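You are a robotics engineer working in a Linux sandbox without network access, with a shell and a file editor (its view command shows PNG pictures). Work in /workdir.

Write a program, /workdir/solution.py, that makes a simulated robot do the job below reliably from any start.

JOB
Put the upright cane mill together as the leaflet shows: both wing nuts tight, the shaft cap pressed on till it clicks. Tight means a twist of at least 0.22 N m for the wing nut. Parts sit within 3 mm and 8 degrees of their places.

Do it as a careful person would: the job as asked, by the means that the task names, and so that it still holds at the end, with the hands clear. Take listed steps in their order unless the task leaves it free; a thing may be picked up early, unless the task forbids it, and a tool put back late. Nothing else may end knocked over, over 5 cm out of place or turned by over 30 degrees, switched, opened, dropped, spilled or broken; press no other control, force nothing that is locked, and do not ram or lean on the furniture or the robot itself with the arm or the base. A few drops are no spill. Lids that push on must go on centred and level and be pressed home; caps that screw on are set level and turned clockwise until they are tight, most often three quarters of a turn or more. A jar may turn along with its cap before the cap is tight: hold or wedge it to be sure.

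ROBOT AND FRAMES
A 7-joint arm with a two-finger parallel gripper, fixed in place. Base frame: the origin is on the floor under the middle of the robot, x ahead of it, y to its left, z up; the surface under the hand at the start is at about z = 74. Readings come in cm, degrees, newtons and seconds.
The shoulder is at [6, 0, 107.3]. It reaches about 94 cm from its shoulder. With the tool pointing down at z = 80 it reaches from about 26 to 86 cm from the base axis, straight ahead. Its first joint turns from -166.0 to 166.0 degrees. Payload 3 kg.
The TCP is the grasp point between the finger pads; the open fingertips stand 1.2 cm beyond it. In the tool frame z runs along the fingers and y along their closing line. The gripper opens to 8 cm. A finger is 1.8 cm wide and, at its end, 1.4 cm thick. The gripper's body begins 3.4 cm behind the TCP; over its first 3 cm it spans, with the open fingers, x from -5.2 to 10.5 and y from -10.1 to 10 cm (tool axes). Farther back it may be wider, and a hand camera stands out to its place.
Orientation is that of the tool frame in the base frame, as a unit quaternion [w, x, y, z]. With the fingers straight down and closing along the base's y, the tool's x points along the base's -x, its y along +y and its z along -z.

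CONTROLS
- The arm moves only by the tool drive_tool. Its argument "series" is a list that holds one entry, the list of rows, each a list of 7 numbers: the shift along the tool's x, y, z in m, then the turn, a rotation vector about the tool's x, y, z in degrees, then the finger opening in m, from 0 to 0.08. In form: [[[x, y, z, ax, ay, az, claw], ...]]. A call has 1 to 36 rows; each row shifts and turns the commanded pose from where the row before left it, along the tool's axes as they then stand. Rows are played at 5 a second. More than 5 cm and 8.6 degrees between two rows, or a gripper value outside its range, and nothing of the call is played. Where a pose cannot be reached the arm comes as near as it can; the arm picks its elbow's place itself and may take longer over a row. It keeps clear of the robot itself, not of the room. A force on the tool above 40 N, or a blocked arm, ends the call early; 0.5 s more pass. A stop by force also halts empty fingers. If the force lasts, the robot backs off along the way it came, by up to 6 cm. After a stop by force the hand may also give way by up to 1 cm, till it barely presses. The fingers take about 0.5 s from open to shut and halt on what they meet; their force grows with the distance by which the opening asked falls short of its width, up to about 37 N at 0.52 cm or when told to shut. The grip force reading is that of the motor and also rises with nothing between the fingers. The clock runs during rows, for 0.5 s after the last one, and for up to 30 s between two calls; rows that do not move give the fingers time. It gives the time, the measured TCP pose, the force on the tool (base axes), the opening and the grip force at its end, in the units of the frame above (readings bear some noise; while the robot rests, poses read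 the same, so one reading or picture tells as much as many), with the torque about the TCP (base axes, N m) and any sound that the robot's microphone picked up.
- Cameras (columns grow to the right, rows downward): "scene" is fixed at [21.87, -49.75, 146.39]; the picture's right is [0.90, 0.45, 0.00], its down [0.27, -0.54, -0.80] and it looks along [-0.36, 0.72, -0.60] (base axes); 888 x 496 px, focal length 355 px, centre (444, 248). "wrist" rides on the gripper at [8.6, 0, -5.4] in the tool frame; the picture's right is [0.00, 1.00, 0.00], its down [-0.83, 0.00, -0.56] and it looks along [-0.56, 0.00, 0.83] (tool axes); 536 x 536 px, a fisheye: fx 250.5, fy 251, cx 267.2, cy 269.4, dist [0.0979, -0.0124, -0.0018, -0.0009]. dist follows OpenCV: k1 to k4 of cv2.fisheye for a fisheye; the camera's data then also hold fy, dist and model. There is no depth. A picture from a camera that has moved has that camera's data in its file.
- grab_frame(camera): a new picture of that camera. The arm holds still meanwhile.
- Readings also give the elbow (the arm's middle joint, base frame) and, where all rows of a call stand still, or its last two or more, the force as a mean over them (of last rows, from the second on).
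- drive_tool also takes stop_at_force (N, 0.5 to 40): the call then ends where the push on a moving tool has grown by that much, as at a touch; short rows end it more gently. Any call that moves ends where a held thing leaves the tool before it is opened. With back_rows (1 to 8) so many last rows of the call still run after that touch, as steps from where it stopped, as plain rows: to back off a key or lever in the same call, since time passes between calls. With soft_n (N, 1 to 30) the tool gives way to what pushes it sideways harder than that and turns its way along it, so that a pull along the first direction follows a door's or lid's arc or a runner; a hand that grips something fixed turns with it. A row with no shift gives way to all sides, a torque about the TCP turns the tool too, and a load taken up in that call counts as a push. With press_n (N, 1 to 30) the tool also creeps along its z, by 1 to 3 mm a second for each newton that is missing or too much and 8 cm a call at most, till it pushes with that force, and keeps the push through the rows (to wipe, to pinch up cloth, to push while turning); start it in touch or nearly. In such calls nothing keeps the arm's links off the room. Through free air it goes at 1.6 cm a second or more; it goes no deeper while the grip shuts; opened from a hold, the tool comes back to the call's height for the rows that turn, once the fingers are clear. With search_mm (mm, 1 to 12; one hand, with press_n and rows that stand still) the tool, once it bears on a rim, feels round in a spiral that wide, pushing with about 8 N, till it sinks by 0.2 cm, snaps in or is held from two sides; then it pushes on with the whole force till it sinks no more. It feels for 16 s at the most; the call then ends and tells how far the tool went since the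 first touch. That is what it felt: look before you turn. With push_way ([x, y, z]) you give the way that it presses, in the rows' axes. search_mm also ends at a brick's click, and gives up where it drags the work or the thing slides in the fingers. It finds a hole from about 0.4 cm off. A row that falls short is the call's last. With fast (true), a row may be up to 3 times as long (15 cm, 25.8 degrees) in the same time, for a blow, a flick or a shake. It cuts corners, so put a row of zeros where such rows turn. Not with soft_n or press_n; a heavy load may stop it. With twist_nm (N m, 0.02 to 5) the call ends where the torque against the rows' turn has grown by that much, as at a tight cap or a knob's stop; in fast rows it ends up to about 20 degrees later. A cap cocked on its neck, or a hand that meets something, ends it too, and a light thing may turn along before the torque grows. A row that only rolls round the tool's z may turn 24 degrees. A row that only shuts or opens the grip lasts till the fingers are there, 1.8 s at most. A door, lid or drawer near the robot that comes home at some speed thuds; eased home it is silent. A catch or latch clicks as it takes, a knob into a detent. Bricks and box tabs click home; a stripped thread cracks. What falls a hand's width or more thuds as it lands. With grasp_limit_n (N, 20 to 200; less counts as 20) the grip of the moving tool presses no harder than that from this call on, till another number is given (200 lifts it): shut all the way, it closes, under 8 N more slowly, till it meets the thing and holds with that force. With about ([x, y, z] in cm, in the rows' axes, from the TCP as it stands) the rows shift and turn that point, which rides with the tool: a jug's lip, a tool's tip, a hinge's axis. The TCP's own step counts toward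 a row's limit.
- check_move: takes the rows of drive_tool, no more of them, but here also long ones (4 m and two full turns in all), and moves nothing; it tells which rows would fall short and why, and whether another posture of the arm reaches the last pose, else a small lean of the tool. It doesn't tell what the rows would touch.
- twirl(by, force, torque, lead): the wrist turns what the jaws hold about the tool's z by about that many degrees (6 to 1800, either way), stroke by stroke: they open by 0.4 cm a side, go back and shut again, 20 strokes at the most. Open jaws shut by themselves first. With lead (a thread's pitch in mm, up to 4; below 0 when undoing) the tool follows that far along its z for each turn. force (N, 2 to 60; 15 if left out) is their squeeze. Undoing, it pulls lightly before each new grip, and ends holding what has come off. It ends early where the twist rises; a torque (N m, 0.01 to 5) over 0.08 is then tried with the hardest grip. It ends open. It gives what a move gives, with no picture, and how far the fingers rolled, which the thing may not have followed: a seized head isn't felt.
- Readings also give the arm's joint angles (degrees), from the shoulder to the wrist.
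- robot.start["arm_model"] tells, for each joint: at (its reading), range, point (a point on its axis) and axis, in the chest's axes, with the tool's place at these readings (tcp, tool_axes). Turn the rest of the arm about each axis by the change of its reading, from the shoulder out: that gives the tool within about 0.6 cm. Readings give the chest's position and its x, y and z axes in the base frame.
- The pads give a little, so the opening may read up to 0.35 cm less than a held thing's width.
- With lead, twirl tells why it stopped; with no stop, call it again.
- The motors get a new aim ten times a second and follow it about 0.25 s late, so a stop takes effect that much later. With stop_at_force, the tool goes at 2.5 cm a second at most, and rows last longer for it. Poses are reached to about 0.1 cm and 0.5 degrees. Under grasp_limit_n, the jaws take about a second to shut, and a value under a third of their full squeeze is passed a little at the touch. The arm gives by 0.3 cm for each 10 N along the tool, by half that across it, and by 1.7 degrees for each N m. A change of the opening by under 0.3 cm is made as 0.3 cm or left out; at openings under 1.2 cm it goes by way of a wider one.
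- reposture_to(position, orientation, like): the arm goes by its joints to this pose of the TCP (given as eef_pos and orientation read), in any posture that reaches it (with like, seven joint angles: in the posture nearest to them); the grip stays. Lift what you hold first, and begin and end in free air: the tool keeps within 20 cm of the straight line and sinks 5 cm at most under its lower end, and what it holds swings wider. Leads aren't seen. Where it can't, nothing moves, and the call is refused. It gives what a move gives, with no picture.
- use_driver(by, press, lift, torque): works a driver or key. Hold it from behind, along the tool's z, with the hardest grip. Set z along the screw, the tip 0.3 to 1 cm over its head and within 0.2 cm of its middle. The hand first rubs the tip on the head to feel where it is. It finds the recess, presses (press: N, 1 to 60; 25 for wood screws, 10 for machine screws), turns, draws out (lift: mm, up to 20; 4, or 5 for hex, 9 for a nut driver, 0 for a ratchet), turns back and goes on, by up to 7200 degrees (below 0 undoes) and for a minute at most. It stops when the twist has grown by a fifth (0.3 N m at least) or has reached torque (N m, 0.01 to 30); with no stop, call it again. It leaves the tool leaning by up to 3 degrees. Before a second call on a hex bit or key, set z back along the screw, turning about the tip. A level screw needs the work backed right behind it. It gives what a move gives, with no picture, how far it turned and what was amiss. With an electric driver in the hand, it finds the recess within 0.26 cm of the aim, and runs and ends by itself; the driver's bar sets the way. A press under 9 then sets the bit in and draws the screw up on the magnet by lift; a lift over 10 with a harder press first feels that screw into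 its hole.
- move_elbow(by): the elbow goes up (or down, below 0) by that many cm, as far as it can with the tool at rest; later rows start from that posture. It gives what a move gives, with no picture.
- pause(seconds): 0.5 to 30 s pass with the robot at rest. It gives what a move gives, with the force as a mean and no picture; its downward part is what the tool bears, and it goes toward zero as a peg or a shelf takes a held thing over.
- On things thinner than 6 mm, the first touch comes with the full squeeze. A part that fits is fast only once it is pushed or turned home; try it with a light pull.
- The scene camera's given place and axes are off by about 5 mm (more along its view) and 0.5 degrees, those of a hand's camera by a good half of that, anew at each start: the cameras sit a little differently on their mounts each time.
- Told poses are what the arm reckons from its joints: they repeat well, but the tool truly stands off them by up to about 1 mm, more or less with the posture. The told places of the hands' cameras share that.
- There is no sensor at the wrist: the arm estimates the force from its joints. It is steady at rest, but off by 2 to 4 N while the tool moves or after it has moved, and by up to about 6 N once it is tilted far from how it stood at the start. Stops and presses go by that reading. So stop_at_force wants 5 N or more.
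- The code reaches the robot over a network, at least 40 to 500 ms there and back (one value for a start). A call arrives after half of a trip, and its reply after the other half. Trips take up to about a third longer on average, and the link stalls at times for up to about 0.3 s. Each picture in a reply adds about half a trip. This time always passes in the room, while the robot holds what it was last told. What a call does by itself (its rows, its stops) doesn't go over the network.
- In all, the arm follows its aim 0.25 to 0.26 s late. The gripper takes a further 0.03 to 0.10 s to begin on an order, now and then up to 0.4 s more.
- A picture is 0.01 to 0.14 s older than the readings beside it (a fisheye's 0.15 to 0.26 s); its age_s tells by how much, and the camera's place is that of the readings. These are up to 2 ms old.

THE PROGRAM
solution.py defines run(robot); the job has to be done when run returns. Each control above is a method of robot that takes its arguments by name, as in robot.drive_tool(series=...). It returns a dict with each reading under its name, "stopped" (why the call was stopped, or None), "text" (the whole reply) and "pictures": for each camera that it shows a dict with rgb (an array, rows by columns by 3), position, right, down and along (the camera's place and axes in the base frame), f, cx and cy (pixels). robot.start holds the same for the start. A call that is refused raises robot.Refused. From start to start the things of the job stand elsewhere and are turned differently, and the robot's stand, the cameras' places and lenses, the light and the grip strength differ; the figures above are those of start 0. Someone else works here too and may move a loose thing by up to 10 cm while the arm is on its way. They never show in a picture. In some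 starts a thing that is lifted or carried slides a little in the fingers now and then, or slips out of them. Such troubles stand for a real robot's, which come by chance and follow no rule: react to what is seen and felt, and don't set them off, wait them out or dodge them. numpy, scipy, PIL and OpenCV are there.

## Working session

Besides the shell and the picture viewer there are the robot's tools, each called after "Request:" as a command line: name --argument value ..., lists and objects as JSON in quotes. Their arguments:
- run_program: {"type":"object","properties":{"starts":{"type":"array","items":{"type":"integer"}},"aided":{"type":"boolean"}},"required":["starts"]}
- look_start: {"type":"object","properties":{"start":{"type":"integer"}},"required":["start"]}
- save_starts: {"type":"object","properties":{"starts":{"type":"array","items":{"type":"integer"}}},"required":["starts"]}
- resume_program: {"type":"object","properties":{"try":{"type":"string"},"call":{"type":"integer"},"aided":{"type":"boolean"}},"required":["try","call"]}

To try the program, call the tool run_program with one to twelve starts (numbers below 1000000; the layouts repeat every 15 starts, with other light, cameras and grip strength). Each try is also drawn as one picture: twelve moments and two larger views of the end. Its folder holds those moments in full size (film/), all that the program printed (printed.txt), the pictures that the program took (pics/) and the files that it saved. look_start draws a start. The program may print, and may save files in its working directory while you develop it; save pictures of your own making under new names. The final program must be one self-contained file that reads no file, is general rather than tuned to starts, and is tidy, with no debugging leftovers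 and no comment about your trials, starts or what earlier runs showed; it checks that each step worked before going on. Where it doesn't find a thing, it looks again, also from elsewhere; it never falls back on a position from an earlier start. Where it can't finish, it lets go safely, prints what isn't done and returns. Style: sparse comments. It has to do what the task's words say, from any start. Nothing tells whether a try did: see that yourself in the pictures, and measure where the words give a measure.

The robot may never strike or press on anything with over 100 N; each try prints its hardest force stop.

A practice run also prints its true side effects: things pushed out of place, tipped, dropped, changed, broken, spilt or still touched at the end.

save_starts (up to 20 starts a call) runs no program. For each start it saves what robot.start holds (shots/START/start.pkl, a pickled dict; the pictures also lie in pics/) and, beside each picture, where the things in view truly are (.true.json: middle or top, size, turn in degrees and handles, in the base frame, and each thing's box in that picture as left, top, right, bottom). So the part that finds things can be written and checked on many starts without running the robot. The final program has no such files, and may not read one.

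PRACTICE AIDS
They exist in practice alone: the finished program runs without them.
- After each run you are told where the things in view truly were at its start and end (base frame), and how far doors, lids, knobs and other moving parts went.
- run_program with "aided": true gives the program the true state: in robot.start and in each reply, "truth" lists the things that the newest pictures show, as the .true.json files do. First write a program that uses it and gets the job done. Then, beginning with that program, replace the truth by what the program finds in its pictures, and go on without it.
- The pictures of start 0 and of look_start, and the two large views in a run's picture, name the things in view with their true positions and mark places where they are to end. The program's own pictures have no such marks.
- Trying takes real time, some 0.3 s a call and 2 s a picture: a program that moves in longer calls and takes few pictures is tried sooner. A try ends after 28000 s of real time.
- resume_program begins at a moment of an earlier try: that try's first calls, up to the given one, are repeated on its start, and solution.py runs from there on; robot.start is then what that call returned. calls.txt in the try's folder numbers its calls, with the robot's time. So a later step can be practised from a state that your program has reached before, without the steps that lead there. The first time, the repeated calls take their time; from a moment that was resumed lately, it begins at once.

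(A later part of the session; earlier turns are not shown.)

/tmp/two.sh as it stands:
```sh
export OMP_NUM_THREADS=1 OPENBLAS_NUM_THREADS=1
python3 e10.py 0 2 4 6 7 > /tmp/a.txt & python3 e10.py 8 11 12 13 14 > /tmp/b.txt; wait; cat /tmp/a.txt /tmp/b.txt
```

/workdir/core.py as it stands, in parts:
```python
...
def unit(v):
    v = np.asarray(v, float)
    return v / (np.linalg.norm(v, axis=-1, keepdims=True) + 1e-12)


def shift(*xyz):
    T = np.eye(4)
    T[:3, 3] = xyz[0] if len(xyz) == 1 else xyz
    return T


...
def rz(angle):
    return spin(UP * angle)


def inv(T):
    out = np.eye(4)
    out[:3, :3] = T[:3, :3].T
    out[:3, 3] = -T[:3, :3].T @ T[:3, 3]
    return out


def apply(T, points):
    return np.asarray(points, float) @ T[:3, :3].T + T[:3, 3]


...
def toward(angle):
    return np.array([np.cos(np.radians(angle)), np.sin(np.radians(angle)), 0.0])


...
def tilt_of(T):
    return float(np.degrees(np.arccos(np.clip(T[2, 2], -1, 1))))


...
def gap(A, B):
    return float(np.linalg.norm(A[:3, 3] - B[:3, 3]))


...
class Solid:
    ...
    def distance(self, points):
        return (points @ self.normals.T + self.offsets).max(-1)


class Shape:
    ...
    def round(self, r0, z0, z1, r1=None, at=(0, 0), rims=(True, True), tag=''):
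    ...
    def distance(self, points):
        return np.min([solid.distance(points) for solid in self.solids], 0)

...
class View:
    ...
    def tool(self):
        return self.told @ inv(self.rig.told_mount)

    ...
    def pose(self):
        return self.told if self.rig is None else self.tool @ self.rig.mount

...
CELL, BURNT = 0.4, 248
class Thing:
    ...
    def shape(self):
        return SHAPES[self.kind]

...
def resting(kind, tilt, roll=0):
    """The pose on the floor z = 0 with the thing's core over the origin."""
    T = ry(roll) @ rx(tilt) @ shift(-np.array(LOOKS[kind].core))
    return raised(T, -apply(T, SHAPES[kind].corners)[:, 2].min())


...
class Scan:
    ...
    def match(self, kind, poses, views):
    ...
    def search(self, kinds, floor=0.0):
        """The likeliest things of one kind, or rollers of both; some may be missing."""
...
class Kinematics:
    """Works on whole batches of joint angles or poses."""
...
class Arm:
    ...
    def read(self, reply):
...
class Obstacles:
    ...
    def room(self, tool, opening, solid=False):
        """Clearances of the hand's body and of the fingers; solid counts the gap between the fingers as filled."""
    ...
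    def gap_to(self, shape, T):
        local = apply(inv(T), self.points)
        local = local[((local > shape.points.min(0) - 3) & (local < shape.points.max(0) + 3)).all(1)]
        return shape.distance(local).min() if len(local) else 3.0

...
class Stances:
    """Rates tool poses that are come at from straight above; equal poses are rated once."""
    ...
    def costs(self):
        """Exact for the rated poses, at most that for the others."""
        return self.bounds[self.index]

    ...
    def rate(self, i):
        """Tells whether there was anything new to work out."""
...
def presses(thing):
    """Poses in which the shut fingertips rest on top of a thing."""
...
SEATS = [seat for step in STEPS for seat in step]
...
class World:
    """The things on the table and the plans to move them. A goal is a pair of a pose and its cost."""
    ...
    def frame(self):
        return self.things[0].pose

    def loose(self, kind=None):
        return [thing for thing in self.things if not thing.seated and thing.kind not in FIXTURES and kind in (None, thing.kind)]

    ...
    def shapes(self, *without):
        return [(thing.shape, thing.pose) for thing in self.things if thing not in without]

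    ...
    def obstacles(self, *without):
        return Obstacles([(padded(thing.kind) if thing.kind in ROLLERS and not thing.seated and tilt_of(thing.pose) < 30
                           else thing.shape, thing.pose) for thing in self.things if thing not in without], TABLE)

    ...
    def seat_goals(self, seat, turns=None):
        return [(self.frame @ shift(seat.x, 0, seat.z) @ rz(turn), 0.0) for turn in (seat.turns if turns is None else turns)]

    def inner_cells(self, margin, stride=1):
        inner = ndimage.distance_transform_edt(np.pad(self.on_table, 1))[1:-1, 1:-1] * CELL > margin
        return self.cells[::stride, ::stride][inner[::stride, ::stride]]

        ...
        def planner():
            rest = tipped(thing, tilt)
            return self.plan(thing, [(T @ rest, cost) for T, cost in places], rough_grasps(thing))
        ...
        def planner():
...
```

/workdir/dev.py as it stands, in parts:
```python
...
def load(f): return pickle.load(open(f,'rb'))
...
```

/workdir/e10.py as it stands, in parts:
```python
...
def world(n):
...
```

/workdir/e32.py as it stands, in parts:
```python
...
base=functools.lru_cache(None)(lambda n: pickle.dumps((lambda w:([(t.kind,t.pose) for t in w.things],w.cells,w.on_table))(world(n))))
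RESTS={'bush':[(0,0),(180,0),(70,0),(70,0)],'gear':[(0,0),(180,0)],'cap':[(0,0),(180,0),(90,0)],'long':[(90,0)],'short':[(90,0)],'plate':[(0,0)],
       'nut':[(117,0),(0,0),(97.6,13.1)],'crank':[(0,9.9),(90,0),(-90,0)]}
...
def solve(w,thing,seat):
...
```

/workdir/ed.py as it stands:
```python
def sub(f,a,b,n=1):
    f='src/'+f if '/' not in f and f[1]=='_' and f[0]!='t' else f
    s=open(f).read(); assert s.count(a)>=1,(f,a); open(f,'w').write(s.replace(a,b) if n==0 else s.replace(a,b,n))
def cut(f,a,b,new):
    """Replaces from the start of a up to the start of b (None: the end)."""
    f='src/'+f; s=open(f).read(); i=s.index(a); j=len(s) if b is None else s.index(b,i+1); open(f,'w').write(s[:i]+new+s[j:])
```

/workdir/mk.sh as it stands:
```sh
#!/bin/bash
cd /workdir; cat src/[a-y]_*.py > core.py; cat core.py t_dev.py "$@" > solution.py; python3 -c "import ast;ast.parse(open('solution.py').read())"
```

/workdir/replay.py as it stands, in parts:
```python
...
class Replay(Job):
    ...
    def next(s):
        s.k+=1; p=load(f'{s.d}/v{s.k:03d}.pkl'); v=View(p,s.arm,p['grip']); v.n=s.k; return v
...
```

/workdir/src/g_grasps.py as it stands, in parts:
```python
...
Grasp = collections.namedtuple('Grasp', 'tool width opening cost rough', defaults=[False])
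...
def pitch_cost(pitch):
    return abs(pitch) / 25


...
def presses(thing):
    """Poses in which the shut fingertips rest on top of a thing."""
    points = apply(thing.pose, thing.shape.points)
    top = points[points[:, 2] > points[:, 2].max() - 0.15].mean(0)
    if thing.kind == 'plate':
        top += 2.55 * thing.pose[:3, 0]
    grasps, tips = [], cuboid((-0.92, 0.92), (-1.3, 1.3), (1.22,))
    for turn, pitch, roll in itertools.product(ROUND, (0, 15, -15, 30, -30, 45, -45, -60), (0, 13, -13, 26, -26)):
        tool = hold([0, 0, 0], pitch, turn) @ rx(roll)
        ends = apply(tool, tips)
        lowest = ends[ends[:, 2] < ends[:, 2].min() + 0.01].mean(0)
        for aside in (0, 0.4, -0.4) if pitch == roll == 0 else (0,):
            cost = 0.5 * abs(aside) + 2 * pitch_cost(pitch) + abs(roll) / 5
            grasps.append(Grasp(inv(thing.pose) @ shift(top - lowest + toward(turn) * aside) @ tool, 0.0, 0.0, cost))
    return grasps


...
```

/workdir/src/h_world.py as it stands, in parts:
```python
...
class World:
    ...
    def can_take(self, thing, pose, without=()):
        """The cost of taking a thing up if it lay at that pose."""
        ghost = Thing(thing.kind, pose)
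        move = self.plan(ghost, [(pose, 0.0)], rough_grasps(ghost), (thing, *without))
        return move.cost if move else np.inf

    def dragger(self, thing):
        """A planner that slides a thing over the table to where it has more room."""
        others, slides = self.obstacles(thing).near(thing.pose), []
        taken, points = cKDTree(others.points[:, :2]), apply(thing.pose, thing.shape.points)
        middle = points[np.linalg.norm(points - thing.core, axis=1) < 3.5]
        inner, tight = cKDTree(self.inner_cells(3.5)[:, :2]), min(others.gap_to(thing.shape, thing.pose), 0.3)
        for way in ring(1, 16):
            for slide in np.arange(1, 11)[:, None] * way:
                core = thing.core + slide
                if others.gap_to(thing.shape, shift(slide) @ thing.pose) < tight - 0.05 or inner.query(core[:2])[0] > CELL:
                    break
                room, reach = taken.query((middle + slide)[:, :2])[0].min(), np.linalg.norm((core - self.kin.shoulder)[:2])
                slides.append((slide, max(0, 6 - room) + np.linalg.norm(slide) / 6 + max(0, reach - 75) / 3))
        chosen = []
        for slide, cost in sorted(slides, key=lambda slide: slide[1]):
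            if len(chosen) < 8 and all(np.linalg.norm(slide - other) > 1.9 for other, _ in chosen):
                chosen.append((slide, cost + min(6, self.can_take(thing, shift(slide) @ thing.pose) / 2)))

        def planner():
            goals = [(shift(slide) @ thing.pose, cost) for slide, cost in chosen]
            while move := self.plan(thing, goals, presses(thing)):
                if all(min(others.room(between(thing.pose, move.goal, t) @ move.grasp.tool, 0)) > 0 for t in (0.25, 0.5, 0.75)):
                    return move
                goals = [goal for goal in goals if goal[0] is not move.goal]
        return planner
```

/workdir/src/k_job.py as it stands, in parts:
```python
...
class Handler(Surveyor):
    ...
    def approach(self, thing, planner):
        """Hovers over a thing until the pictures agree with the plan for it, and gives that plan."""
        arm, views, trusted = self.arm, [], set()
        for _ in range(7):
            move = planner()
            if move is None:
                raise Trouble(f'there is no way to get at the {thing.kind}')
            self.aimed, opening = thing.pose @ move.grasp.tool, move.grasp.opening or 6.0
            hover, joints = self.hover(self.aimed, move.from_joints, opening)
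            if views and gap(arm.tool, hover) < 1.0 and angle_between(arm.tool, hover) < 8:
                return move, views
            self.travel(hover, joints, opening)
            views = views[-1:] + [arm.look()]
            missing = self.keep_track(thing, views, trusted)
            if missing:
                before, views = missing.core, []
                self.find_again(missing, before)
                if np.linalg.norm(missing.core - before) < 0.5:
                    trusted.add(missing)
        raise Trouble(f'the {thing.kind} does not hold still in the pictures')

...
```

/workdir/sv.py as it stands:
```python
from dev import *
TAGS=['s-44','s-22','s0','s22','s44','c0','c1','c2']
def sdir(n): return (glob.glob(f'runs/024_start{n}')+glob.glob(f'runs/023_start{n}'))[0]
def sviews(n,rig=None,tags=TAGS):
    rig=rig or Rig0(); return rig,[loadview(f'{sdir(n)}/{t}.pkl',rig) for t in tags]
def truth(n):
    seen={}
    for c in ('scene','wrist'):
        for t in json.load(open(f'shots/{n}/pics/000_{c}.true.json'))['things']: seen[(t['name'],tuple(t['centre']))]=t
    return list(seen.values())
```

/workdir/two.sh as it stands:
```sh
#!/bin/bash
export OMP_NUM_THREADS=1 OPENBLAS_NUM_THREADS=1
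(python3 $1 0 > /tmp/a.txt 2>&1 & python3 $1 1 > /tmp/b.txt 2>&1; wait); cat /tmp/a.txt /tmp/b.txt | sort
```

```bash
cd /workdir && cat > e44.py <<'EOF'
from rv import *
import re
np.set_printoptions(precision=1,suppress=True)
ds=sorted(d[:-10] for d in glob.glob('runs/*/world.pkl'))
n=0;near=0
for d in ds:
    if d<'runs/024': continue
    L=open(d+'/log.txt').read().split('\n')
    if any('DROP' in l for l in L): continue
    F=load(d+'/world.pkl')['things'][0][1]; n+=1
    for i,l in enumerate(L):
        m=re.search(r'looking for the (\w+) near \[(.*)\]',l)
        if m and 'lost view' in L[i-1]:
            p=apply(inv(F),np.array(m[2].split(),float))
            res=None
            for k in L[i+1:]:
                if re.match(r'\s*\d+ (mount|fetch|drag|tighten|GAVE|TROUBLE|looking)',k): break
                q=re.search(r'close \(array\(\[(.*?)\]\), (\d+), \'(.*?)\'',k)
                if q and (res is None or sum(map(float,q[3].split()))>res[2]): res=(apply(inv(F),np.array(q[1].split(','),float)),int(q[2]),sum(map(float,q[3].split())))
            over=abs(p[0])<17 and abs(p[1])<11 and p[2]>8
            ends=res is None or abs(res[0][0])<19 and abs(res[0][1])<11
            if over or ends and p[2]>8: near+=1; print(d[5:],m[1],'at',p,'->',res and (res[0],res[1],round(res[2],2)))
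print(n,near)
EOF
python3 e44.py
```

```text
029_start31 long at [-52.6 -18.7  18.9] -> None
029_start31 nut at [19.3 11.6 40.4] -> None
030_start52 short at [ 5.2  0.  25.5] -> None
031_start64 nut at [12.3  1.2 19.2] -> None
031_start74 bush at [ 5.1 -0.  20.5] -> (array([2.3, 2.7, 5. ]), 70, 1.56)
031_start74 gear at [15.6  4.6 29.3] -> (array([15. ,  7.2,  1.1]), 180, 1.44)
033_start88 nut at [-12.5  -0.2  18.1] -> (array([-11.4,   0.1,  18.2]), 0, 1.66)
033_start93 gear at [ 5.3  8.3 27.5] -> (array([-12.8,  27.7,   1. ]), 180, 1.86)
034_start108 short at [-5.4  6.7 34.3] -> (array([-5.6, 12. ,  4.9]), 0, 2.03)
034_start98 bush at [16.2 -0.  28.8] -> (array([19.9, -0.7,  1.3]), 0, 2.14)
036_start107 nut at [-12.   -0.6  25.8] -> (array([ -8.3, -11.1,   1.2]), 0, 1.57)
037_start117 nut at [-7.9  1.3 26. ] -> (array([ 4.3, 21.3,  0.8]), 97, 1.62)
037_start119 bush at [ 1.4  4.6 28.6] -> (array([5. , 5.5, 1.3]), 0, 1.26)
66 13
```

```bash
cd /workdir && sed -n 272,352p runs/037_start117/log.txt | grep -v 'travel\|elbow' | cut -c1-190
```

```text
 860   seen nut moved [0.07 0.02 0.  ] turn [0.   0.   0.94] share 0.53 colour 0.87
 860   plan cost 2.2 tilt 20>77 [  30.   56.   -0.   78.   -1.   67. -183.]
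 862   close [ 0.   -0.01  0.  ] [ 0.   -0.   -0.02] 0.52 view 98
 865   grip 4.21 for 4.30 off [-0.06  0.01 -0.1 ]
 873    ! stopped in row 26: the held thing left the tool; the commanded pose is now the measured one ['heard: thud'] [29.25 60.19 99.97] [-1.6 -1.4  1.1] 0.0
 873 TROUBLE stopped on the way: stopped in row 26: the held thing left the tool; the commanded pose is now the measured one | stopped in row 26: the held thing left the tool; the commanded 
 873   lost view 99
 873 looking for the nut near [ 29.2  60.2 100. ]
 883   16.0 None
 883   32.0 None
 914   200.0 (array([51.6, 66.4, 74.7]), 117, '1.01 0.28')
 936     [(array([52. , 65.7, 74.8]), 97, '1.19 0.43'), (array([51.2, 66.2, 74.4]), 105, '0.84 0.24'), (array([52. , 65.7, 74.9]), 99, '1.19 0.43')]
 936   close (array([52. , 65.7, 74.8]), 97, '1.19 0.43') view 110
 936 drag nut from [52.  65.7 74.8]
 962   seen nut moved [-0.07  0.15  0.  ] turn [0.  0.  3.1] share 0.42 colour 0.95
 962 TROUBLE there is no way to get at the nut | None
 967 looking for the nut near [52.  65.9 74.8]
 974   16.0 (array([51.9, 66. , 74.7]), 117, '1.14 0.37')
 982     [(array([51.9, 65.8, 74.8]), 97, '1.22 0.43'), (array([52. , 65.8, 74.8]), 103, '1.21 0.44'), (array([51.9, 65.8, 74.8]), 97, '1.22 0.44')]
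 982   close (array([51.9, 65.8, 74.8]), 97, '1.22 0.43') view 115
 982 drag nut from [52.  65.8 74.8]
1008   seen nut moved [-0.04  0.11  0.  ] turn [-0.   0.   2.5] share 0.45 colour 0.97
1008 TROUBLE there is no way to get at the nut | None
1013 looking for the nut near [52.  65.9 74.8]
1020   16.0 (array([51.9, 65.8, 74.8]), 97, '1.22 0.45')
1028     [(array([51.9, 65.8, 74.8]), 97, '1.25 0.44'), (array([51.9, 65.8, 74.7]), 99, '1.25 0.45'), (array([51.9, 65.8, 74.7]), 98, '1.26 0.45')]
1028   close (array([51.9, 65.8, 74.8]), 97, '1.25 0.44') view 120
1028 drag nut from [52.  65.8 74.8]
1054   seen nut moved [-0.    0.11  0.  ] turn [-0.    0.    1.61] share 0.41 colour 0.97
1054 TROUBLE there is no way to get at the nut | None
1059 looking for the nut near [52.  65.9 74.8]
1066   16.0 (array([51.7, 65.9, 74.8]), 97, '1.10 0.36')
1074     [(array([51.9, 65.8, 74.8]), 97, '1.25 0.46'), (array([51.9, 65.8, 74.8]), 99, '1.25 0.46'), (array([51.9, 65.8, 74.8]), 98, '1.25 0.47')]
1074   close (array([51.9, 65.8, 74.8]), 97, '1.25 0.46') view 125
1074 GAVE UP: no nut can be reached
1074 TROUBLE starting over
1136 anew frame [33.87 53.68 76.99] -45 0 1.09
1136 anew rack [ 8.33 71.98 76.6 ] -48 0 1.53
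1136 anew leaflet [55.67 70.18 79.  ] -44 0 1.32
1136 anew crank [ 2.83 69.09 79.5 ] -48 0 1.50
1136 anew cap [43.15 18.06 74.97] -64 0 1.36
1136 anew nut [51.97 65.78 74.78] -10 97 1.22
1136 drag nut from [52.  65.8 74.8]
1162   seen nut moved [-0.02  0.12  0.  ] turn [-0.    0.    2.28] share 0.45 colour 0.95
```

```bash
cd /workdir && for f in e30 e32 e33; do echo "--- $f"; cat $f.py; done; cat t_drop.py; cat src/a_geom.py | sed -n 1,140p
```

```text
--- e30
from e24 import *
import time
np.set_printoptions(precision=2,suppress=True,linewidth=200)
def again(run,start,n,kind,pt,near=None):
    j=R(rdir(run,start),n); j.n=n
    t=min(j.world.loose(kind),key=lambda t:np.linalg.norm(t.core[:2]-(near or pt)[:2]))
    t0=time.time(); j.find_again(t,np.array(pt)); print('=>',t.core,tilt_of(t.pose),t.pose[:3,2],'%.0fs'%(time.time()-t0)); return j,t
if __name__=='__main__':
    j,t=again(31,74,42,'bush',[44.6,43,94.5])
    job=Job.__new__(Job); job.world=j.world
    t0=time.time(); print(j.world.on_mill(t),[(round(w[0],1),w[2].__name__,w[3].__qualname__) for w in job.ways_to_free(t,last_seat(t))],time.time()-t0)
    pickle.dump((t.pose),open('v/bush74.pkl','wb'))
--- e32
# offline: can a fallen part be planned back to its seat?
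from e10 import *
import functools
base=functools.lru_cache(None)(lambda n: pickle.dumps((lambda w:([(t.kind,t.pose) for t in w.things],w.cells,w.on_table))(world(n))))
RESTS={'bush':[(0,0),(180,0),(70,0),(70,0)],'gear':[(0,0),(180,0)],'cap':[(0,0),(180,0),(90,0)],'long':[(90,0)],'short':[(90,0)],'plate':[(0,0)],
       'nut':[(117,0),(0,0),(97.6,13.1)],'crank':[(0,9.9),(90,0),(-90,0)]}
def case(i):
    rng=np.random.default_rng(i); n=int(rng.integers(15)); things,cells,on=pickle.loads(base(n))
    w=World(Kinematics(load(f'shots/{n}/start.pkl'))); w.things=[Thing(k,T) for k,T in things]; w.cells,w.on_table=cells,on
    k=int(rng.integers(len(SEATS))); seat=SEATS[k]
    near=lambda kind: min(w.loose(kind),key=lambda t:gap(t.pose,w.frame))
    for s in SEATS[:k]:
        t=near(s.kind); t.pose=w.seat_goals(s)[0][0]; t.seated=t.tight=True
    thing=near(seat.kind); a,b=thing.core,w.seat_goals(seat)[0][0][:3,3]
    inner=cKDTree(w.inner_cells(0.5)[:,:2]); ob=w.obstacles(thing); rest=RESTS[seat.kind][rng.integers(len(RESTS[seat.kind]))]
    for _ in range(300):
        p=a+(b-a)*min(1,rng.uniform(0,1.6))+rng.normal(0,8,3); T=shift(*p[:2],74)@rz(rng.uniform(0,360))@resting(seat.kind,*rest)
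        if inner.query(p[:2])[0]<CELL and ob.near(T).gap_to(thing.shape,T)>0.05 and all(s.distance(apply(inv(X),apply(T,thing.shape.points))).min()>0 for s,X in w.shapes(thing) if gap(X,T)<40): break
    if seat.kind in ROLLERS:
        way=np.cross(T[:3,2],UP)*rng.choice([-.25,.25])
        for _ in range(int(rng.uniform(0,80))):
            U=shift(way)@T
            if ob.near(U).gap_to(thing.shape,U)<0.05 or inner.query(apply(U,(0,0,5))[:2])[0]>CELL: break
            T=U
    thing.pose=T
    last=max(j for j,s in enumerate(SEATS) if s.kind==seat.kind and (j<3)==(k<3)) 
    for t in w.loose(seat.kind):
        if t is not thing: t.failures=[]; t.kind_=t.kind
    return n,w,thing,seat
def solve(w,thing,seat):
    s=Sim(w); loose=w.loose
    for _ in range(8):
        w.loose=lambda kind=None: [thing] if kind==seat.kind else loose(kind)
        o=s.next_action(seat)
        if o is None: return s.log+['FAIL']
        s.attempt(*o[1:])
        if thing.seated: return s.log
    return s.log+['FAIL loop']
if __name__=='__main__':
    ids=map(int,sys.argv[2:]) if len(sys.argv)>2 else range(72+int(sys.argv[1]),190,2)
    for i in ids:
        n,w,thing,seat=case(i); t0=time.time(); at=apply(inv(w.frame),thing.core)[:2].round(); tilt=tilt_of(thing.pose); r=np.linalg.norm((thing.core-w.kin.shoulder)[:2])
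        log=solve(w,thing,seat)
        print('%3d L%d %s#%d %s r%.0f tilt %.0f t%.0f'%(i,n,seat.kind,SEATS.index(seat),at,r,tilt,time.time()-t0),' | '.join(log),flush=True)
--- e33
from e10 import *
from rv import Shot,rdir
np.set_printoptions(precision=2,suppress=True,linewidth=200)
import sys
r,s,n=map(int,sys.argv[1:4]); kind=sys.argv[4]; xy=list(map(float,sys.argv[5:7]))
w=Shot(rdir(r,s),n).world; t=min(w.loose(kind),key=lambda t:np.linalg.norm(t.core[:2]-xy))
L=[x for x in w.things if x.kind=='leaflet'][0]
print(t.core,'frame',apply(inv(w.frame),t.core),'leaflet',apply(inv(L.pose),t.core),np.linalg.norm((t.core-w.kin.shoulder)[:2]),tilt_of(t.pose),'shoulder in leaflet', apply(inv(L.pose),w.kin.shoulder))
ob=w.obstacles(t); print('gap',ob.gap_to(t.shape,t.pose),'edge',cKDTree(w.inner_cells(3.5)[:,:2]).query(t.core[:2])[0])
for f in (w.righter,w.dragger,w.rescuer):
    t0=time.time(); m=f(t)(); print(f.__name__,m and (m.cost,(m.goal-t.pose)[:3,3]),time.time()-t0)
for name,G in (('press',presses(t)),('grasp',grasps_for(t)),('snatch',snatches(t))):
    st=Stances(w.kin,ob,[t.pose@g.tool for g in G],[g.opening for g in G]); n0=np.isfinite(st.costs).sum()
    for i in range(len(G)): st.rate(i)
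    print(name,len(G),n0,np.isfinite(st.costs).sum(),st.costs.min())


# ---- deliberate drops (practice only)
import os
N = int(''.join(c for c in os.getcwd().split('start')[-1] if c.isdigit()) or 0)
RNG = np.random.default_rng(N)
SETS = [dict(bush=[1, 1, 0, 1, 0, 0, 1, 0, 1]), dict(long=[1, 2], short=[1, 0, 1]), dict(gear=[1, 1, 0, 2, 0, 1]), dict(plate=[1, 2], cap=[1, 2]),
        dict(nut=[1, 1, 0, 1], cap=[1]), dict(crank=[2, 1], cap=[2, 1]), dict(crank=[2, 2], gear=[1, 0, 1]), dict(bush=[0, 0, 0, 1, 1, 0, 1], nut=[1], crank=[1])]
DROPS = {k: list(v) for k, v in SETS[N % len(SETS)].items()}
def insert(s, move, seat):
    todo = DROPS.get(seat.kind)
    how = todo.pop(0) if todo and not s.world.sits_in(s.held, seat) else 0
    if how:
        arm = s.arm
        if how == 1:
            back = unit((s.held.pose - move.goal)[:3, 3] * [1, 1, 0])
            s.travel(shift(back * RNG.uniform(0.7, 6)) @ raised(move.goal, seat.entry + 1.5 + 3 * (seat.kind != 'plate') * RNG.random()) @ inv(s.grip), move.to_joints)
        else:
            s.rise(RNG.uniform(4, 16))
        s.note(f'DROP {seat.kind} at {apply(inv(s.world.frame), (arm.tool @ s.grip)[:3, 3])}')
        arm.grip(min(8, s.width + 2)); arm.play([arm.tool] * 4); arm.grip(0)
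        s.check_hold()
    return Job.insert(s, move, seat)
def tighten(s, nut): nut.tight = True
DevJob.insert, DevJob.tighten = insert, tighten
def body(job):
    work_on = job.work_on
    def limited(seat):
        if not any(DROPS.values()) and not any(not job.world.done(x) for x in SEATS if x.kind in DROPS): raise SystemError('drops done')
        work_on(seat)
    job.work_on = limited
    job.assemble()
"""Assembles the upright cane mill. Lengths are in cm, angles in degrees, poses are 4x4 matrices."""
import collections
import contextlib
import copy
import functools
import itertools

import cv2
import numpy as np
from scipy import ndimage
from scipy.spatial import ConvexHull, cKDTree
from scipy.spatial.transform import Rotation

EX, EY, UP = np.eye(3)
TOOL_DOWN = np.diag([-1.0, 1.0, -1.0, 1.0])


# ---------------------------------------------------------------- geometry

def unit(v):
    v = np.asarray(v, float)
    return v / (np.linalg.norm(v, axis=-1, keepdims=True) + 1e-12)


def shift(*xyz):
    T = np.eye(4)
    T[:3, 3] = xyz[0] if len(xyz) == 1 else xyz
    return T


def spin(rotvec, pivot=(0, 0, 0)):
    T = np.eye(4)
    T[:3, :3] = Rotation.from_rotvec(rotvec, degrees=True).as_matrix()
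    T[:3, 3] = pivot - T[:3, :3] @ pivot
    return T


def rx(angle):
    return spin(EX * angle)


def ry(angle):
    return spin(EY * angle)


def rz(angle):
    return spin(UP * angle)


def inv(T):
    out = np.eye(4)
    out[:3, :3] = T[:3, :3].T
    out[:3, 3] = -T[:3, :3].T @ T[:3, 3]
    return out


def apply(T, points):
    return np.asarray(points, float) @ T[:3, :3].T + T[:3, 3]


def apply_all(poses, points):
    return points @ poses[:, :3, :3].transpose(0, 2, 1) + poses[:, None, :3, 3]


def rotvec(T):
    return Rotation.from_matrix(T[:3, :3]).as_rotvec(degrees=True)


def heading(v):
    return float(np.degrees(np.arctan2(v[1], v[0])))


def toward(angle):
    return np.array([np.cos(np.radians(angle)), np.sin(np.radians(angle)), 0.0])


def yaw_of(T):
    return heading(T[:3, 0])


def tilt_of(T):
    return float(np.degrees(np.arccos(np.clip(T[2, 2], -1, 1))))


def wrap(angle, period=360.0):
    return (angle + period / 2) % period - period / 2


def gap(A, B):
    return float(np.linalg.norm(A[:3, 3] - B[:3, 3]))


def flat_gap(A, B):
    return float(np.linalg.norm(A[:2, 3] - B[:2, 3]))


def angle_between(A, B):
    return float(np.degrees(np.arccos(np.clip(((A[:3, :3] * B[:3, :3]).sum() - 1) / 2, -1, 1))))


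def between(A, B, t):
    T = A @ spin(rotvec(inv(A) @ B) * t)
    T[:3, 3] = A[:3, 3] * (1 - t) + B[:3, 3] * t
    return T


def raised(T, height):
    return shift(0, 0, height) @ T


def ring(radius, count, z=0.0, phase=0.0):
    a = np.radians(phase) + np.arange(count) * 2 * np.pi / count
    return np.stack([radius * np.cos(a), radius * np.sin(a), np.full(count, z)], 1)


def cuboid(xs, ys, zs):
    return np.array(list(itertools.product(xs, ys, zs)), float)


class Solid:
    """A convex body."""

    def __init__(self, points):
        hull = ConvexHull(points)
        planes = np.unique(np.round(hull.equations, 4), axis=0)
        self.normals, self.offsets = planes[:, :3], planes[:, 3]
        self.corners, self.faces = hull.points[hull.vertices], hull.points[hull.simplices]
        self.centre = (self.corners.min(0) + self.corners.max(0)) / 2
        self.radius = np.linalg.norm(self.corners - self.centre, axis=1).max()

    def distance(self, points):
        return (points @ self.normals.T + self.offsets).max(-1)


class Shape:
    """A union of convex bodies with the edges that a camera sees on it."""

    def __init__(self, spacing=0.15, grain=0.35):
        self.spacing, self.grain = spacing, grain
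        self.solids, self.cones = [], []
```

```bash
cd /workdir && cat e10.py && sed -n 140,253p src/a_geom.py
```

```text
from sv import *
import sys,time
def world(n):
    w=World(Kinematics(load(f'shots/{n}/start.pkl'))); found,mount,out=load(f'v/found{n}.pkl')
    w.things=[Thing(k,T) for k,T in found]
    az=heading(w.frame[:3,3]-[6,0,0]); xs,ys=np.arange(-75,75,CELL),np.arange(18,98,CELL)
    w.cells=apply(shift(6,0,74)@rz(az-90),np.stack(np.broadcast_arrays(xs[None],ys[:,None],0.),-1))
    w.on_table=Solid(np.vstack([out-UP*9,out+UP*9])).distance(w.cells)<0
    nuts=[t for t in truth(n) if 'nut' in t['name']]
    for t,u in zip(w.loose('nut'),nuts): t.pose=shift(*u['centre'][:2],74)@rz(u['yaw'])@resting('nut',117,0)
    for t in w.loose('cap'): t.pose=shift(*t.core[:2],74)
    if n in (3,13,14):
        from e12 import rworld,rviews
        d=glob.glob(f'runs/02[56]_start{n}')[0]; _,w2,rig,W=rworld(d); vs=rviews(d,rig); t=w2.loose('long')[0]
        for doubt in (.8,.4): refit(t,best_views(vs,t.core,w2.shapes(t),7),w2.shapes(t),doubt)
        w.loose('long')[0].pose=t.pose
    return w
class Sim(Job):
    def __init__(s,w): s.world,s.kin,s.log=w,w.kin,[]
    def attempt(s,thing,action,planner=None):
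        if planner is None: thing.tight=True; return
        name=getattr(action,'func',action).__name__; m=planner(); A=thing.pose@m.grasp.tool; B=m.goal@m.grasp.tool
        if name!='mount' or m.cost>3.5 or tilt_of(thing.pose)>5 and thing.kind!='nut':
            s.log.append('%s %s %.1f(%.0f>%.0f%s)'%(name[0].upper(),thing.kind,m.cost,180-tilt_of(A),180-tilt_of(B),' pinch' if m.grasp.rough else ''))
        thing.seated=name=='mount' and not(thing.kind in ROLLERS and tilt_of(thing.pose)>40); thing.pose=m.goal; thing.drags+=name=='drag'
    def tighten(s,n): pass
if __name__=='__main__':
  for n in map(int,sys.argv[1:]):
    s=Sim(world(n)); t0=time.time()
    try: s.assemble()
    except Trouble as e: s.log.append('FAIL '+str(e))
    print(n,'t%.0f'%(time.time()-t0),' | '.join(s.log),flush=True)
        self.solids, self.cones = [], []
        self.edges = np.zeros((0, 4, 3))
        self.tags = np.zeros(0, object)

    def _add(self, points, tangents, one, other, tag):
        new = np.stack(np.broadcast_arrays(points, tangents, one, other), 1)
        self.edges = np.concatenate([self.edges, new])
        self.tags = np.concatenate([self.tags, [tag] * len(new)])

    def body(self, points):
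        self.solids.append(Solid(points))

    def line(self, a, b, one, other=None, tag=''):
        a, b = np.asarray(a, float), np.asarray(b, float)
        n = max(1, round(np.linalg.norm(b - a) / self.spacing))
        t = (np.arange(n)[:, None] + 0.5) / n
        self._add(a + t * (b - a), unit(b - a), one, one if other is None else other, tag)

    def circle(self, radius, z, one=(0, 1), other=(0, 1), at=(0, 0), tag=''):
        """one and other are the (radial, axial) normals of the faces that meet there."""
        out = ring(1.0, max(12, round(2 * np.pi * radius / self.spacing)))
        self._add(out * radius + [*at, z], np.cross(UP, out),
                  out * one[0] + UP * one[1], out * other[0] + UP * other[1], tag)

    def round(self, r0, z0, z1, r1=None, at=(0, 0), rims=(True, True), tag=''):
        r1 = r0 if r1 is None else r1
        self.body(np.vstack([ring(r0, 20, z0), ring(r1, 20, z1)]) + [*at, 0])
        self.cones.append((np.array([*at, 0.0]), r0, z0, r1, z1, tag))
        side = unit([z1 - z0, r0 - r1])
        if rims[0]:
            self.circle(r0, z0, side, (0, -1), at, tag + ' foot')
        if rims[1]:
            self.circle(r1, z1, side, (0, 1), at, tag + ' top')

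    def outline(self, corners, z, up=1, walls=True, T=np.eye(4), tag=''):
        """The edges of a flat face; its corners go counter-clockwise."""
        pts = apply(T, [[x, y, z] for x, y in np.asarray(corners)[:, :2]])
        face = T[:3, 2] * up
        for a, b in zip(pts, np.roll(pts, -1, 0)):
            self.line(a, b, face, unit(np.cross(b - a, T[:3, 2])) if walls else face, tag)

    def prism(self, corners, z0, z1, T=np.eye(4), solid=True, uprights=True, tag=''):
        flat = np.array([[x, y, 0] for x, y in np.asarray(corners)[:, :2]], float)
        if solid:
            self.body(apply(T, np.vstack([flat + UP * z0, flat + UP * z1])))
        self.outline(corners, z0, -1, T=T, tag=tag + ' foot')
        self.outline(corners, z1, 1, T=T, tag=tag + ' top')
        if uprights:
            walls = unit(np.cross(np.roll(flat, -1, 0) - flat, UP)) @ T[:3, :3].T
            for p, one, other in zip(flat, walls, np.roll(walls, 1, 0)):
                self.line(apply(T, p + UP * z0), apply(T, p + UP * z1), one, other, tag + ' side')

    def packed(self):
        """The planes, centres and radii of all the bodies."""
        most = max(len(solid.offsets) for solid in self.solids)
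        return (np.array([np.resize(np.c_[s.normals, s.offsets], (most, 4)) for s in self.solids], np.float32),
                np.array([s.centre for s in self.solids]), np.array([s.radius for s in self.solids]))

    def corners(self):
        return np.vstack([solid.corners for solid in self.solids])

    def hides(self, points, eye):
        hidden = np.zeros(len(points), bool)
        if self.solids:
            planes, centres, radii = self.packed
            rays, away = points - eye, centres - eye
            length, along = (rays * rays).sum(1, keepdims=True), rays @ away.T
            t = np.clip(along / length, 0, 1)
            i, k = np.nonzero((away * away).sum(1) + t * (t * length - 2 * along) < radii ** 2)
            if len(i):
                depth = (planes[k] @ np.c_[points[i], np.ones(len(i))].astype(np.float32)[..., None])[..., 0]
                rate = (planes @ np.float32([*eye, 1]))[k] - depth + 1e-9
                t = -(depth + 0.03) / rate
                hidden[i[np.where(rate > 0, t, 1).min(1) > np.where(rate < 0, t, 0).max(1)]] = True
        return hidden

    def distance(self, points):
        return np.min([solid.distance(points) for solid in self.solids], 0)

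    def points(self):
        """Points all over the surface."""
        points = []
        for face in (face for solid in self.solids for face in solid.faces):
            n = int(np.linalg.norm(face - np.roll(face, 1, 0), axis=1).max() / 0.3) + 1
            i, j = np.nonzero(np.add.outer(np.arange(n + 1), np.arange(n + 1)) <= n)
            points.append(np.stack([i, j, n - i - j], 1) / n @ face)
        points = np.vstack(points)
        points = points[self.distance(points) > -0.05]
        return points[np.unique(np.round(points / self.grain), axis=0, return_index=True)[1]]

    def contour(self, eye):
        """Points, tangents and tags of the edges and silhouettes seen from eye."""
        rays = unit(eye - self.edges[:, 0])
        facing = np.maximum((rays * self.edges[:, 2]).sum(1), (rays * self.edges[:, 3]).sum(1)) > 0.05
        points, tangents, tags = [self.edges[facing, 0]], [self.edges[facing, 1]], [self.tags[facing]]
        for at, r0, z0, r1, z1, tag in self.cones:
            e = eye - at
            cosine = (r0 + (r1 - r0) * (e[2] - z0) / (z1 - z0)) / (np.hypot(e[0], e[1]) + 1e-9)
            if abs(cosine) < 0.95:
                n = max(1, round((z1 - z0) / self.spacing))
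                t = (np.arange(n)[:, None] + 0.5) / n
                for sign in (-1, 1):
                    out = toward(heading(e) + sign * np.degrees(np.arccos(cosine)))
                    a, b = at + out * r0 + UP * z0, at + out * r1 + UP * z1
                    points.append(a + t * (b - a))
                    tangents.append(np.tile(unit(b - a), (n, 1)))
                    tags.append(np.array([tag + ' wall'] * n, object))
        points, tangents, tags = np.vstack(points), np.vstack(tangents), np.concatenate(tags)
        seen = ~self.hides(points, eye)
        return points[seen], tangents[seen], tags[seen]
```

```bash
cd /workdir && cat > e45.py <<'EOF'
# offline: parts that came to rest against the frame, the rack or the leaflet
from e32 import *
SMALL=[k for k,s in enumerate(SEATS) if s.kind in ('bush','gear','nut','cap')]
def case2(i):
    rng=np.random.default_rng(1000+i); n=int(rng.integers(15)); things,cells,on=pickle.loads(base(n))
    w=World(Kinematics(load(f'shots/{n}/start.pkl'))); w.things=[Thing(k,T) for k,T in things]; w.cells,w.on_table=cells,on
    k=int(rng.choice(SMALL)); seat=SEATS[k]
    near=lambda kind: min(w.loose(kind),key=lambda t:gap(t.pose,w.frame))
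    for s in SEATS[:k]:
        t=near(s.kind); t.pose=w.seat_goals(s)[0][0]; t.seated=t.tight=True
    thing=near(seat.kind); rest=RESTS[seat.kind][rng.integers(len(RESTS[seat.kind]))]
    what=('frame','frame','rack','leaflet')[i%4]; ob=next(t for t in w.things if t.kind==what)
    inner=cKDTree(w.inner_cells(0.5)[:,:2]); others=w.obstacles(thing)
    for _ in range(5000):
        p=apply(ob.pose,[rng.uniform(-24,24),rng.uniform(-15,15),0]); T=shift(*p[:2],74)@rz(rng.uniform(0,360))@resting(seat.kind,*rest)
        P=apply(T,thing.shape.points); d=ob.shape.distance(apply(inv(ob.pose),P)).min()
        if not 0<d<(1.5 if what=='frame' else 0.7) or inner.query(p[:2])[0]>CELL: continue
        q=apply(inv(w.frame),p)
        if abs(q[0])<13.5 and abs(q[1])<5.3 or np.linalg.norm(q[:2])>32 or what=='leaflet' and apply(inv(ob.pose),p)[1]>3: continue
        if others.near(T).gap_to(thing.shape,T)>0 and all(s.distance(apply(inv(X),P)).min()>0 for s,X in w.shapes(thing) if gap(X,T)<40): break
    thing.pose=T
    return n,w,thing,seat,ob
if __name__=='__main__':
    ids=map(int,sys.argv[2:]) if len(sys.argv)>2 else [i for i in range(96) if (i//4)%2==int(sys.argv[1])]
    for i in ids:
        n,w,thing,seat,ob=case2(i); t0=time.time(); at=apply(inv(ob.pose),thing.core)[:2].round(1); tilt=tilt_of(thing.pose); r=np.linalg.norm((thing.core-w.kin.shoulder)[:2])
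        log=solve(w,thing,seat)
        print('%3d L%d %s#%d %s %s r%.0f tilt %.0f t%.0f'%(i,n,seat.kind,SEATS.index(seat),ob.kind,at,r,tilt,time.time()-t0),' | '.join(log),flush=True)
EOF
time ./two.sh e45.py > /tmp/e45_0.txt; grep -c . /tmp/e45_0.txt; grep FAIL /tmp/e45_0.txt
```

```text
Still running in the background as job /tmp/bash_jobs.1000/8ab8813826a4 (pid 6242).
```

```bash
cd /workdir; cat /tmp/a.txt /tmp/b.txt | sort | cut -c1-170
```

```text
  0 L3 bush#10 frame [-14.8  -6.6] r50 tilt 70 t54 F bush 6.7(25>25 pinch) | F bush 0.9(30>40 pinch)
  1 L13 bush#11 frame [-15.   10.7] r75 tilt 70 t46 F bush 4.9(25>25 pinch) | F bush 0.7(30>40 pinch)
  2 L9 gear#7 rack [ 15.2 -10.7] r67 tilt 180 t24 F gear 5.2(30>60 pinch) | F gear 2.1(30>45 pinch) | M gear 0.7(10>10)
  3 L4 bush#2 leaflet [-1.6 -1.5] r79 tilt 70 t47 F long 1.6(0>0) | F bush 4.6(20>50 pinch)
  4 L10 bush#0 frame [ 14.4 -10.7] r48 tilt 0 t2 
  5 L6 bush#0 frame [11.2  9.7] r67 tilt 70 t50 F bush 4.5(25>25 pinch) | F bush 1.4(30>40 pinch)
  6 L7 gear#7 rack [ 13.  -12.5] r45 tilt 0 t1 
  7 L0 bush#0 leaflet [19.  -1.5] r84 tilt 70 t35 F bush 7.2(25>25 pinch) | F bush 2.5(20>50 pinch)
  8 L5 bush#2 frame [-14.4  -2.4] r67 tilt 180 t871 F crank 5.3(25>25 pinch) | F short 2.7(10>10) | F short 2.2(0>0) | FAIL
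  9 L10 bush#0 frame [ 4.7 -7.7] r50 tilt 70 t43 F bush 6.9(25>25 pinch) | F bush 0.7(30>40 pinch)
 10 L10 bush#1 rack [13.7  6.1] r57 tilt 70 t47 F bush 4.2(25>25 pinch) | F bush 0.7(30>40 pinch)
 11 L4 gear#6 leaflet [-2.8 -3.1] r78 tilt 0 t21 D gear 4.8(0>0) | F gear 4.1(10>10)
 12 L11 gear#6 frame [-4.6 -6.7] r53 tilt 0 t18 D gear 14.1(45>45) | M gear 5.2(40>40)
 13 L2 nut#13 frame [14.7 10.3] r73 tilt 0 t0 
 14 L8 gear#8 rack [ 3.5 13.1] r72 tilt 0 t1 
 15 L8 gear#7 leaflet [-8.6 -3.2] r79 tilt 0 t1 
 16 L9 bush#2 frame [14.6 -4.6] r62 tilt 70 t48 F bush 3.7(25>25 pinch) | F bush 0.7(30>40 pinch)
 20 L12 bush#10 frame [5.6 7. ] r66 tilt 70 t52 F bush 4.0(25>25 pinch) | F bush 0.8(30>40 pinch)
 21 L2 gear#7 frame [-3.2  7.1] r72 tilt 0 t15 F gear 29.9(20>20)
 22 L13 bush#0 rack [ 7.2 12. ] r72 tilt 180 t236 F bush 5.8(0>0 pinch) | F bush 2.5(30>45 pinch) | F bush 4.1(55>35 pinch) | M bush 0.9(6>10)
 23 L3 gear#7 leaflet [10.2 -2.4] r76 tilt 180 t68 F gear 5.1(20>65 pinch) | F gear 3.9(0>0 pinch) | F gear 2.5(55>32 pinch) | M gear 0.6(9>10)
 28 L8 nut#13 frame [ 7.6 -7.7] r49 tilt 97 t18 D nut 4.5(0>0)
 29 L8 nut#14 frame [-2.1 -6. ] r53 tilt 117 t18 FAIL
 30 L5 bush#2 rack [14.   3.4] r67 tilt 70 t44 F bush 8.0(25>25 pinch) | F bush 1.1(45>25 pinch)
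 31 L13 bush#12 leaflet [-5.6 -1.7] r81 tilt 70 t50 D bush 13.2(13>13) | F bush 4.1(0>55 pinch) | M bush 0.9(15>0)
 36 L5 gear#6 frame [ -6.2 -11.7] r55 tilt 0 t2 
 37 L5 gear#6 frame [12.3 12. ] r71 tilt 180 t26 F gear 4.1(20>65 pinch) | F gear 2.0(55>32 pinch) | M gear 2.6(34>40)
 38 L6 gear#6 rack [14.8 -0.9] r51 tilt 0 t1 M gear 4.2(40>40)
 39 L7 nut#14 leaflet [11.3 -2.4] r68 tilt 117 t7 F nut 4.6(0>0 pinch)
 44 L4 bush#0 frame [14.1  4.7] r63 tilt 70 t48 F bush 8.9(50>50 pinch) | F bush 4.0(20>35 pinch) | M bush 1.3(10>20)
 45 L10 nut#14 frame [ 11.4 -12. ] r46 tilt 117 t6 F nut 3.2(0>0 pinch)
 46 L0 bush#1 rack [ 10.9 -11.8] r55 tilt 180 t261 F bush 10.0(45>30 pinch) | F bush 5.0(0>15 pinch) | F bush 3.2(30>45 pinch) | M bush 1.0(8>10)
 47 L2 bush#10 leaflet [16.5 -1.2] r80 tilt 70 t43 F bush 5.2(0>0 pinch) | F bush 0.7(30>40 pinch)
 52 L9 gear#6 frame [-16.6   0.3] r75 tilt 0 t4 F gear 6.0(10>10) | M gear 3.5(40>40)
 53 L4 nut#14 frame [ 15.8 -10.8] r48 tilt 0 t0 
 54 L4 bush#0 rack [13.5  3.5] r57 tilt 70 t47 F bush 6.5(0>0 pinch) | F bush 2.1(30>40 pinch)
 55 L6 nut#13 leaflet [16.9 -1.7] r79 tilt 0 t7 D nut 2.1(0>0)
 60 L1 cap#16 frame [-11.5 -10.5] r51 tilt 180 t84 F cap 4.9(30>45 pinch) | F cap 8.8(55>35 pinch) | M cap 0.8(6>10)
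 61 L14 bush#11 frame [ 4.8 -7.5] r50 tilt 0 t28 D bush 7.9(15>15)
 62 L12 bush#11 rack [14.2 -2.7] r60 tilt 70 t52 F bush 4.6(0>0 pinch) | F bush 0.7(30>40 pinch)
```

```bash
cd /workdir; cat /tmp/a.txt /tmp/b.txt | sort | cut -c1-170 | awk '$1>62 || ($1>16 && $1<20) || ($1>23 && $1<28) || ($1>31 && $1<36) || ($1>39&&$1<44) || ($1>47&&$1<52) || ($1>55&&$1<60)'; ps aux | grep e45 | head
```

```text
agent     6245  0.0  0.1   5260  4140 ?        S    04:15   0:00 /bin/bash ./two.sh e45.py
agent     6246  0.0  0.0   5260  2004 ?        S    04:15   0:00 /bin/bash ./two.sh e45.py
agent     6628  0.0  0.0   4320  2680 ?        S    04:36   0:00 grep e45
```

```bash
cd /workdir && kill -- -6242; python3 - <<'EOF'
from ed import *
sub('g_grasps.py','''    """Poses in which the shut fingertips rest on top of a thing."""
    points = apply(thing.pose, thing.shape.points)
    top = points[points[:, 2] > points[:, 2].max() - 0.15].mean(0)
''','''    """Poses in which the shut fingertips rest on top of a thing, in the middle or near the rim."""
    points = apply(thing.pose, thing.shape.points)
    crest = points[points[:, 2] > points[:, 2].max() - 0.15]
    top = crest.mean(0)
''')
sub('g_grasps.py','''        for aside in (0, 0.4, -0.4) if pitch == roll == 0 else (0,):
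            cost = 0.5 * abs(aside) + 2 * pitch_cost(pitch) + abs(roll) / 5
            grasps.append(Grasp(inv(thing.pose) @ shift(top - lowest + toward(turn) * aside) @ tool, 0.0, 0.0, cost))
''','''        offsets = [(toward(turn) * aside, 0.5 * abs(aside)) for aside in ((0, 0.4, -0.4) if pitch == roll == 0 else (0,))]
        if pitch and thing.kind != 'plate':
            lean = unit(-tool[:3, 2] * [1, 1, 0])
            rim = min(((crest - top) @ lean).max() - 0.4, 1.4)
            offsets += [(lean * rim, 3 + 2 * rim)] * bool(rim > 0.3)
        for offset, cost in offsets:
            cost += 2 * pitch_cost(pitch) + abs(roll) / 5
            grasps.append(Grasp(inv(thing.pose) @ shift(top - lowest + offset) @ tool, 0.0, 0.0, cost))
''')
sub('k_job.py','''        arm, views, trusted = self.arm, [], set()
        for _ in range(7):
            move = planner()
''','''        arm, views, trusted, move = self.arm, [], set(), None
        for _ in range(7):
            move = planner() or (move if views and gap(self.aimed, thing.pose @ move.grasp.tool) < 0.4 else None)
''')
EOF
./mk.sh; python3 e33.py 37 119 101 bush 48.3 47
```

```text
[48.37 47.05 75.34] frame [4.9  5.51 1.35] leaflet [  0.35 -17.57   1.34] 63.305662060987814 0.0 shoulder in leaflet [ -0.49 -80.87  33.31]
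gap -0.127363634661656 edge 0.1256906766490158
righter None 1.4090766906738281
dragger None 13.484461307525635
rescuer None 7.112604856491089
press 1848 1638 6 0.8833515793952956
grasp 216 212 0 inf
snatch 1800 1592 0 inf
```

```bash
cd /workdir && cat >> e33.py <<'EOF'
G=presses(t); st=Stances(w.kin,ob,[t.pose@g.tool for g in G],[0]*len(G))
for i in range(len(G)): st.rate(i)
for i in np.flatnonzero(np.isfinite(st.costs)):
    T=inv(w.frame)@t.pose@G[i].tool; print(G[i].cost,st.costs[i],T[:3,3],T[:3,2],T[:3,0],ob.room(t.pose@G[i].tool,0))
others=ob.near(t.pose); tight=min(others.gap_to(t.shape,t.pose),.3)
print(tight,[round(others.gap_to(t.shape,shift(w.frame[:3,1]*k)@t.pose),2) for k in range(1,5)])
EOF
python3 e33.py 37 119 101 bush 48.3 47
```

```text
[48.37 47.05 75.34] frame [4.9  5.51 1.35] leaflet [  0.35 -17.57   1.34] 63.305662060987814 0.0 shoulder in leaflet [ -0.49 -80.87  33.31]
gap -0.127363634661656 edge 0.1256906766490158
righter None 1.2973923683166504
dragger None 12.48787546157837
rescuer None 6.70642614364624
press 1848 1638 6 0.8833515793952956
grasp 216 212 0 inf
snatch 1800 1592 0 inf
11.347593273006948 2.3447883278765276 [5.06 7.04 3.83] [-0.54 -0.49 -0.69] [-0.35 -0.61  0.71] (0.3613395690917969, 0.21568763256072998)
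11.185923165134813 2.420025743146415 [4.61 6.95 3.83] [-0.39 -0.61 -0.69] [-0.18 -0.68  0.71] (0.5120773315429688, 0.1870948076248169)
11.347593273006948 2.498752347379426 [5.06 7.04 3.83] [-0.54 -0.49 -0.69] [ 0.35  0.61 -0.71] (np.float64(0.3117151914403138), 0.21568763256072998)
12.818080314433725 0.8833515793952956 [5.   6.32 4.03] [ 0.31 -0.55 -0.78] [ 0.22  0.84 -0.5 ] (1.4755194187164307, 0.16153830289840698)
11.185923165134813 2.9564642559077896 [4.61 6.95 3.83] [-0.39 -0.61 -0.69] [ 0.18  0.68 -0.71] (np.float64(0.3117151914403138), 0.1870948076248169)
7.438533275429149 1.5858780348100556 [4.71 6.28 3.64] [ 0.13 -0.48 -0.87] [-0.23  0.84 -0.5 ] (1.1439294815063477, 0.10290837287902832)
-0.127363634661656 [np.float64(0.12), np.float64(1.11), np.float64(2.1), np.float64(3.09)]
```

```bash
cd /workdir && python3 - <<'EOF'
from ed import *
sub('h_world.py','''        for slide, cost in sorted(slides, key=lambda slide: slide[1]):
            if len(chosen) < 8 and all(np.linalg.norm(slide - other) > 1.9 for other, _ in chosen):
                chosen.append((slide, cost + min(6, self.can_take(thing, shift(slide) @ thing.pose) / 2)))
''','''        for count, longest in ((8, 11), (10, 4.5), (11, 2.5)):
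            for slide, cost in sorted(slides, key=lambda slide: slide[1]):
                if len(chosen) < count and 1.5 < np.linalg.norm(slide) < longest and all(
                        np.linalg.norm(slide - other) > 1.4 + longest / 22 for other, _ in chosen):
                    chosen.append((slide, cost + min(6, self.can_take(thing, shift(slide) @ thing.pose) / 2)))
''')
EOF
./mk.sh; python3 e33.py 37 119 101 bush 48.3 47 | head -5
```

```text
[48.37 47.05 75.34] frame [4.9  5.51 1.35] leaflet [  0.35 -17.57   1.34] 63.305662060987814 0.0 shoulder in leaflet [ -0.49 -80.87  33.31]
gap -0.127363634661656 edge 0.1256906766490158
righter None 1.3990252017974854
dragger (np.float64(13.616004960957465), array([2.83, 2.83, 0.  ])) 15.240314960479736
rescuer None 7.191222906112671
```

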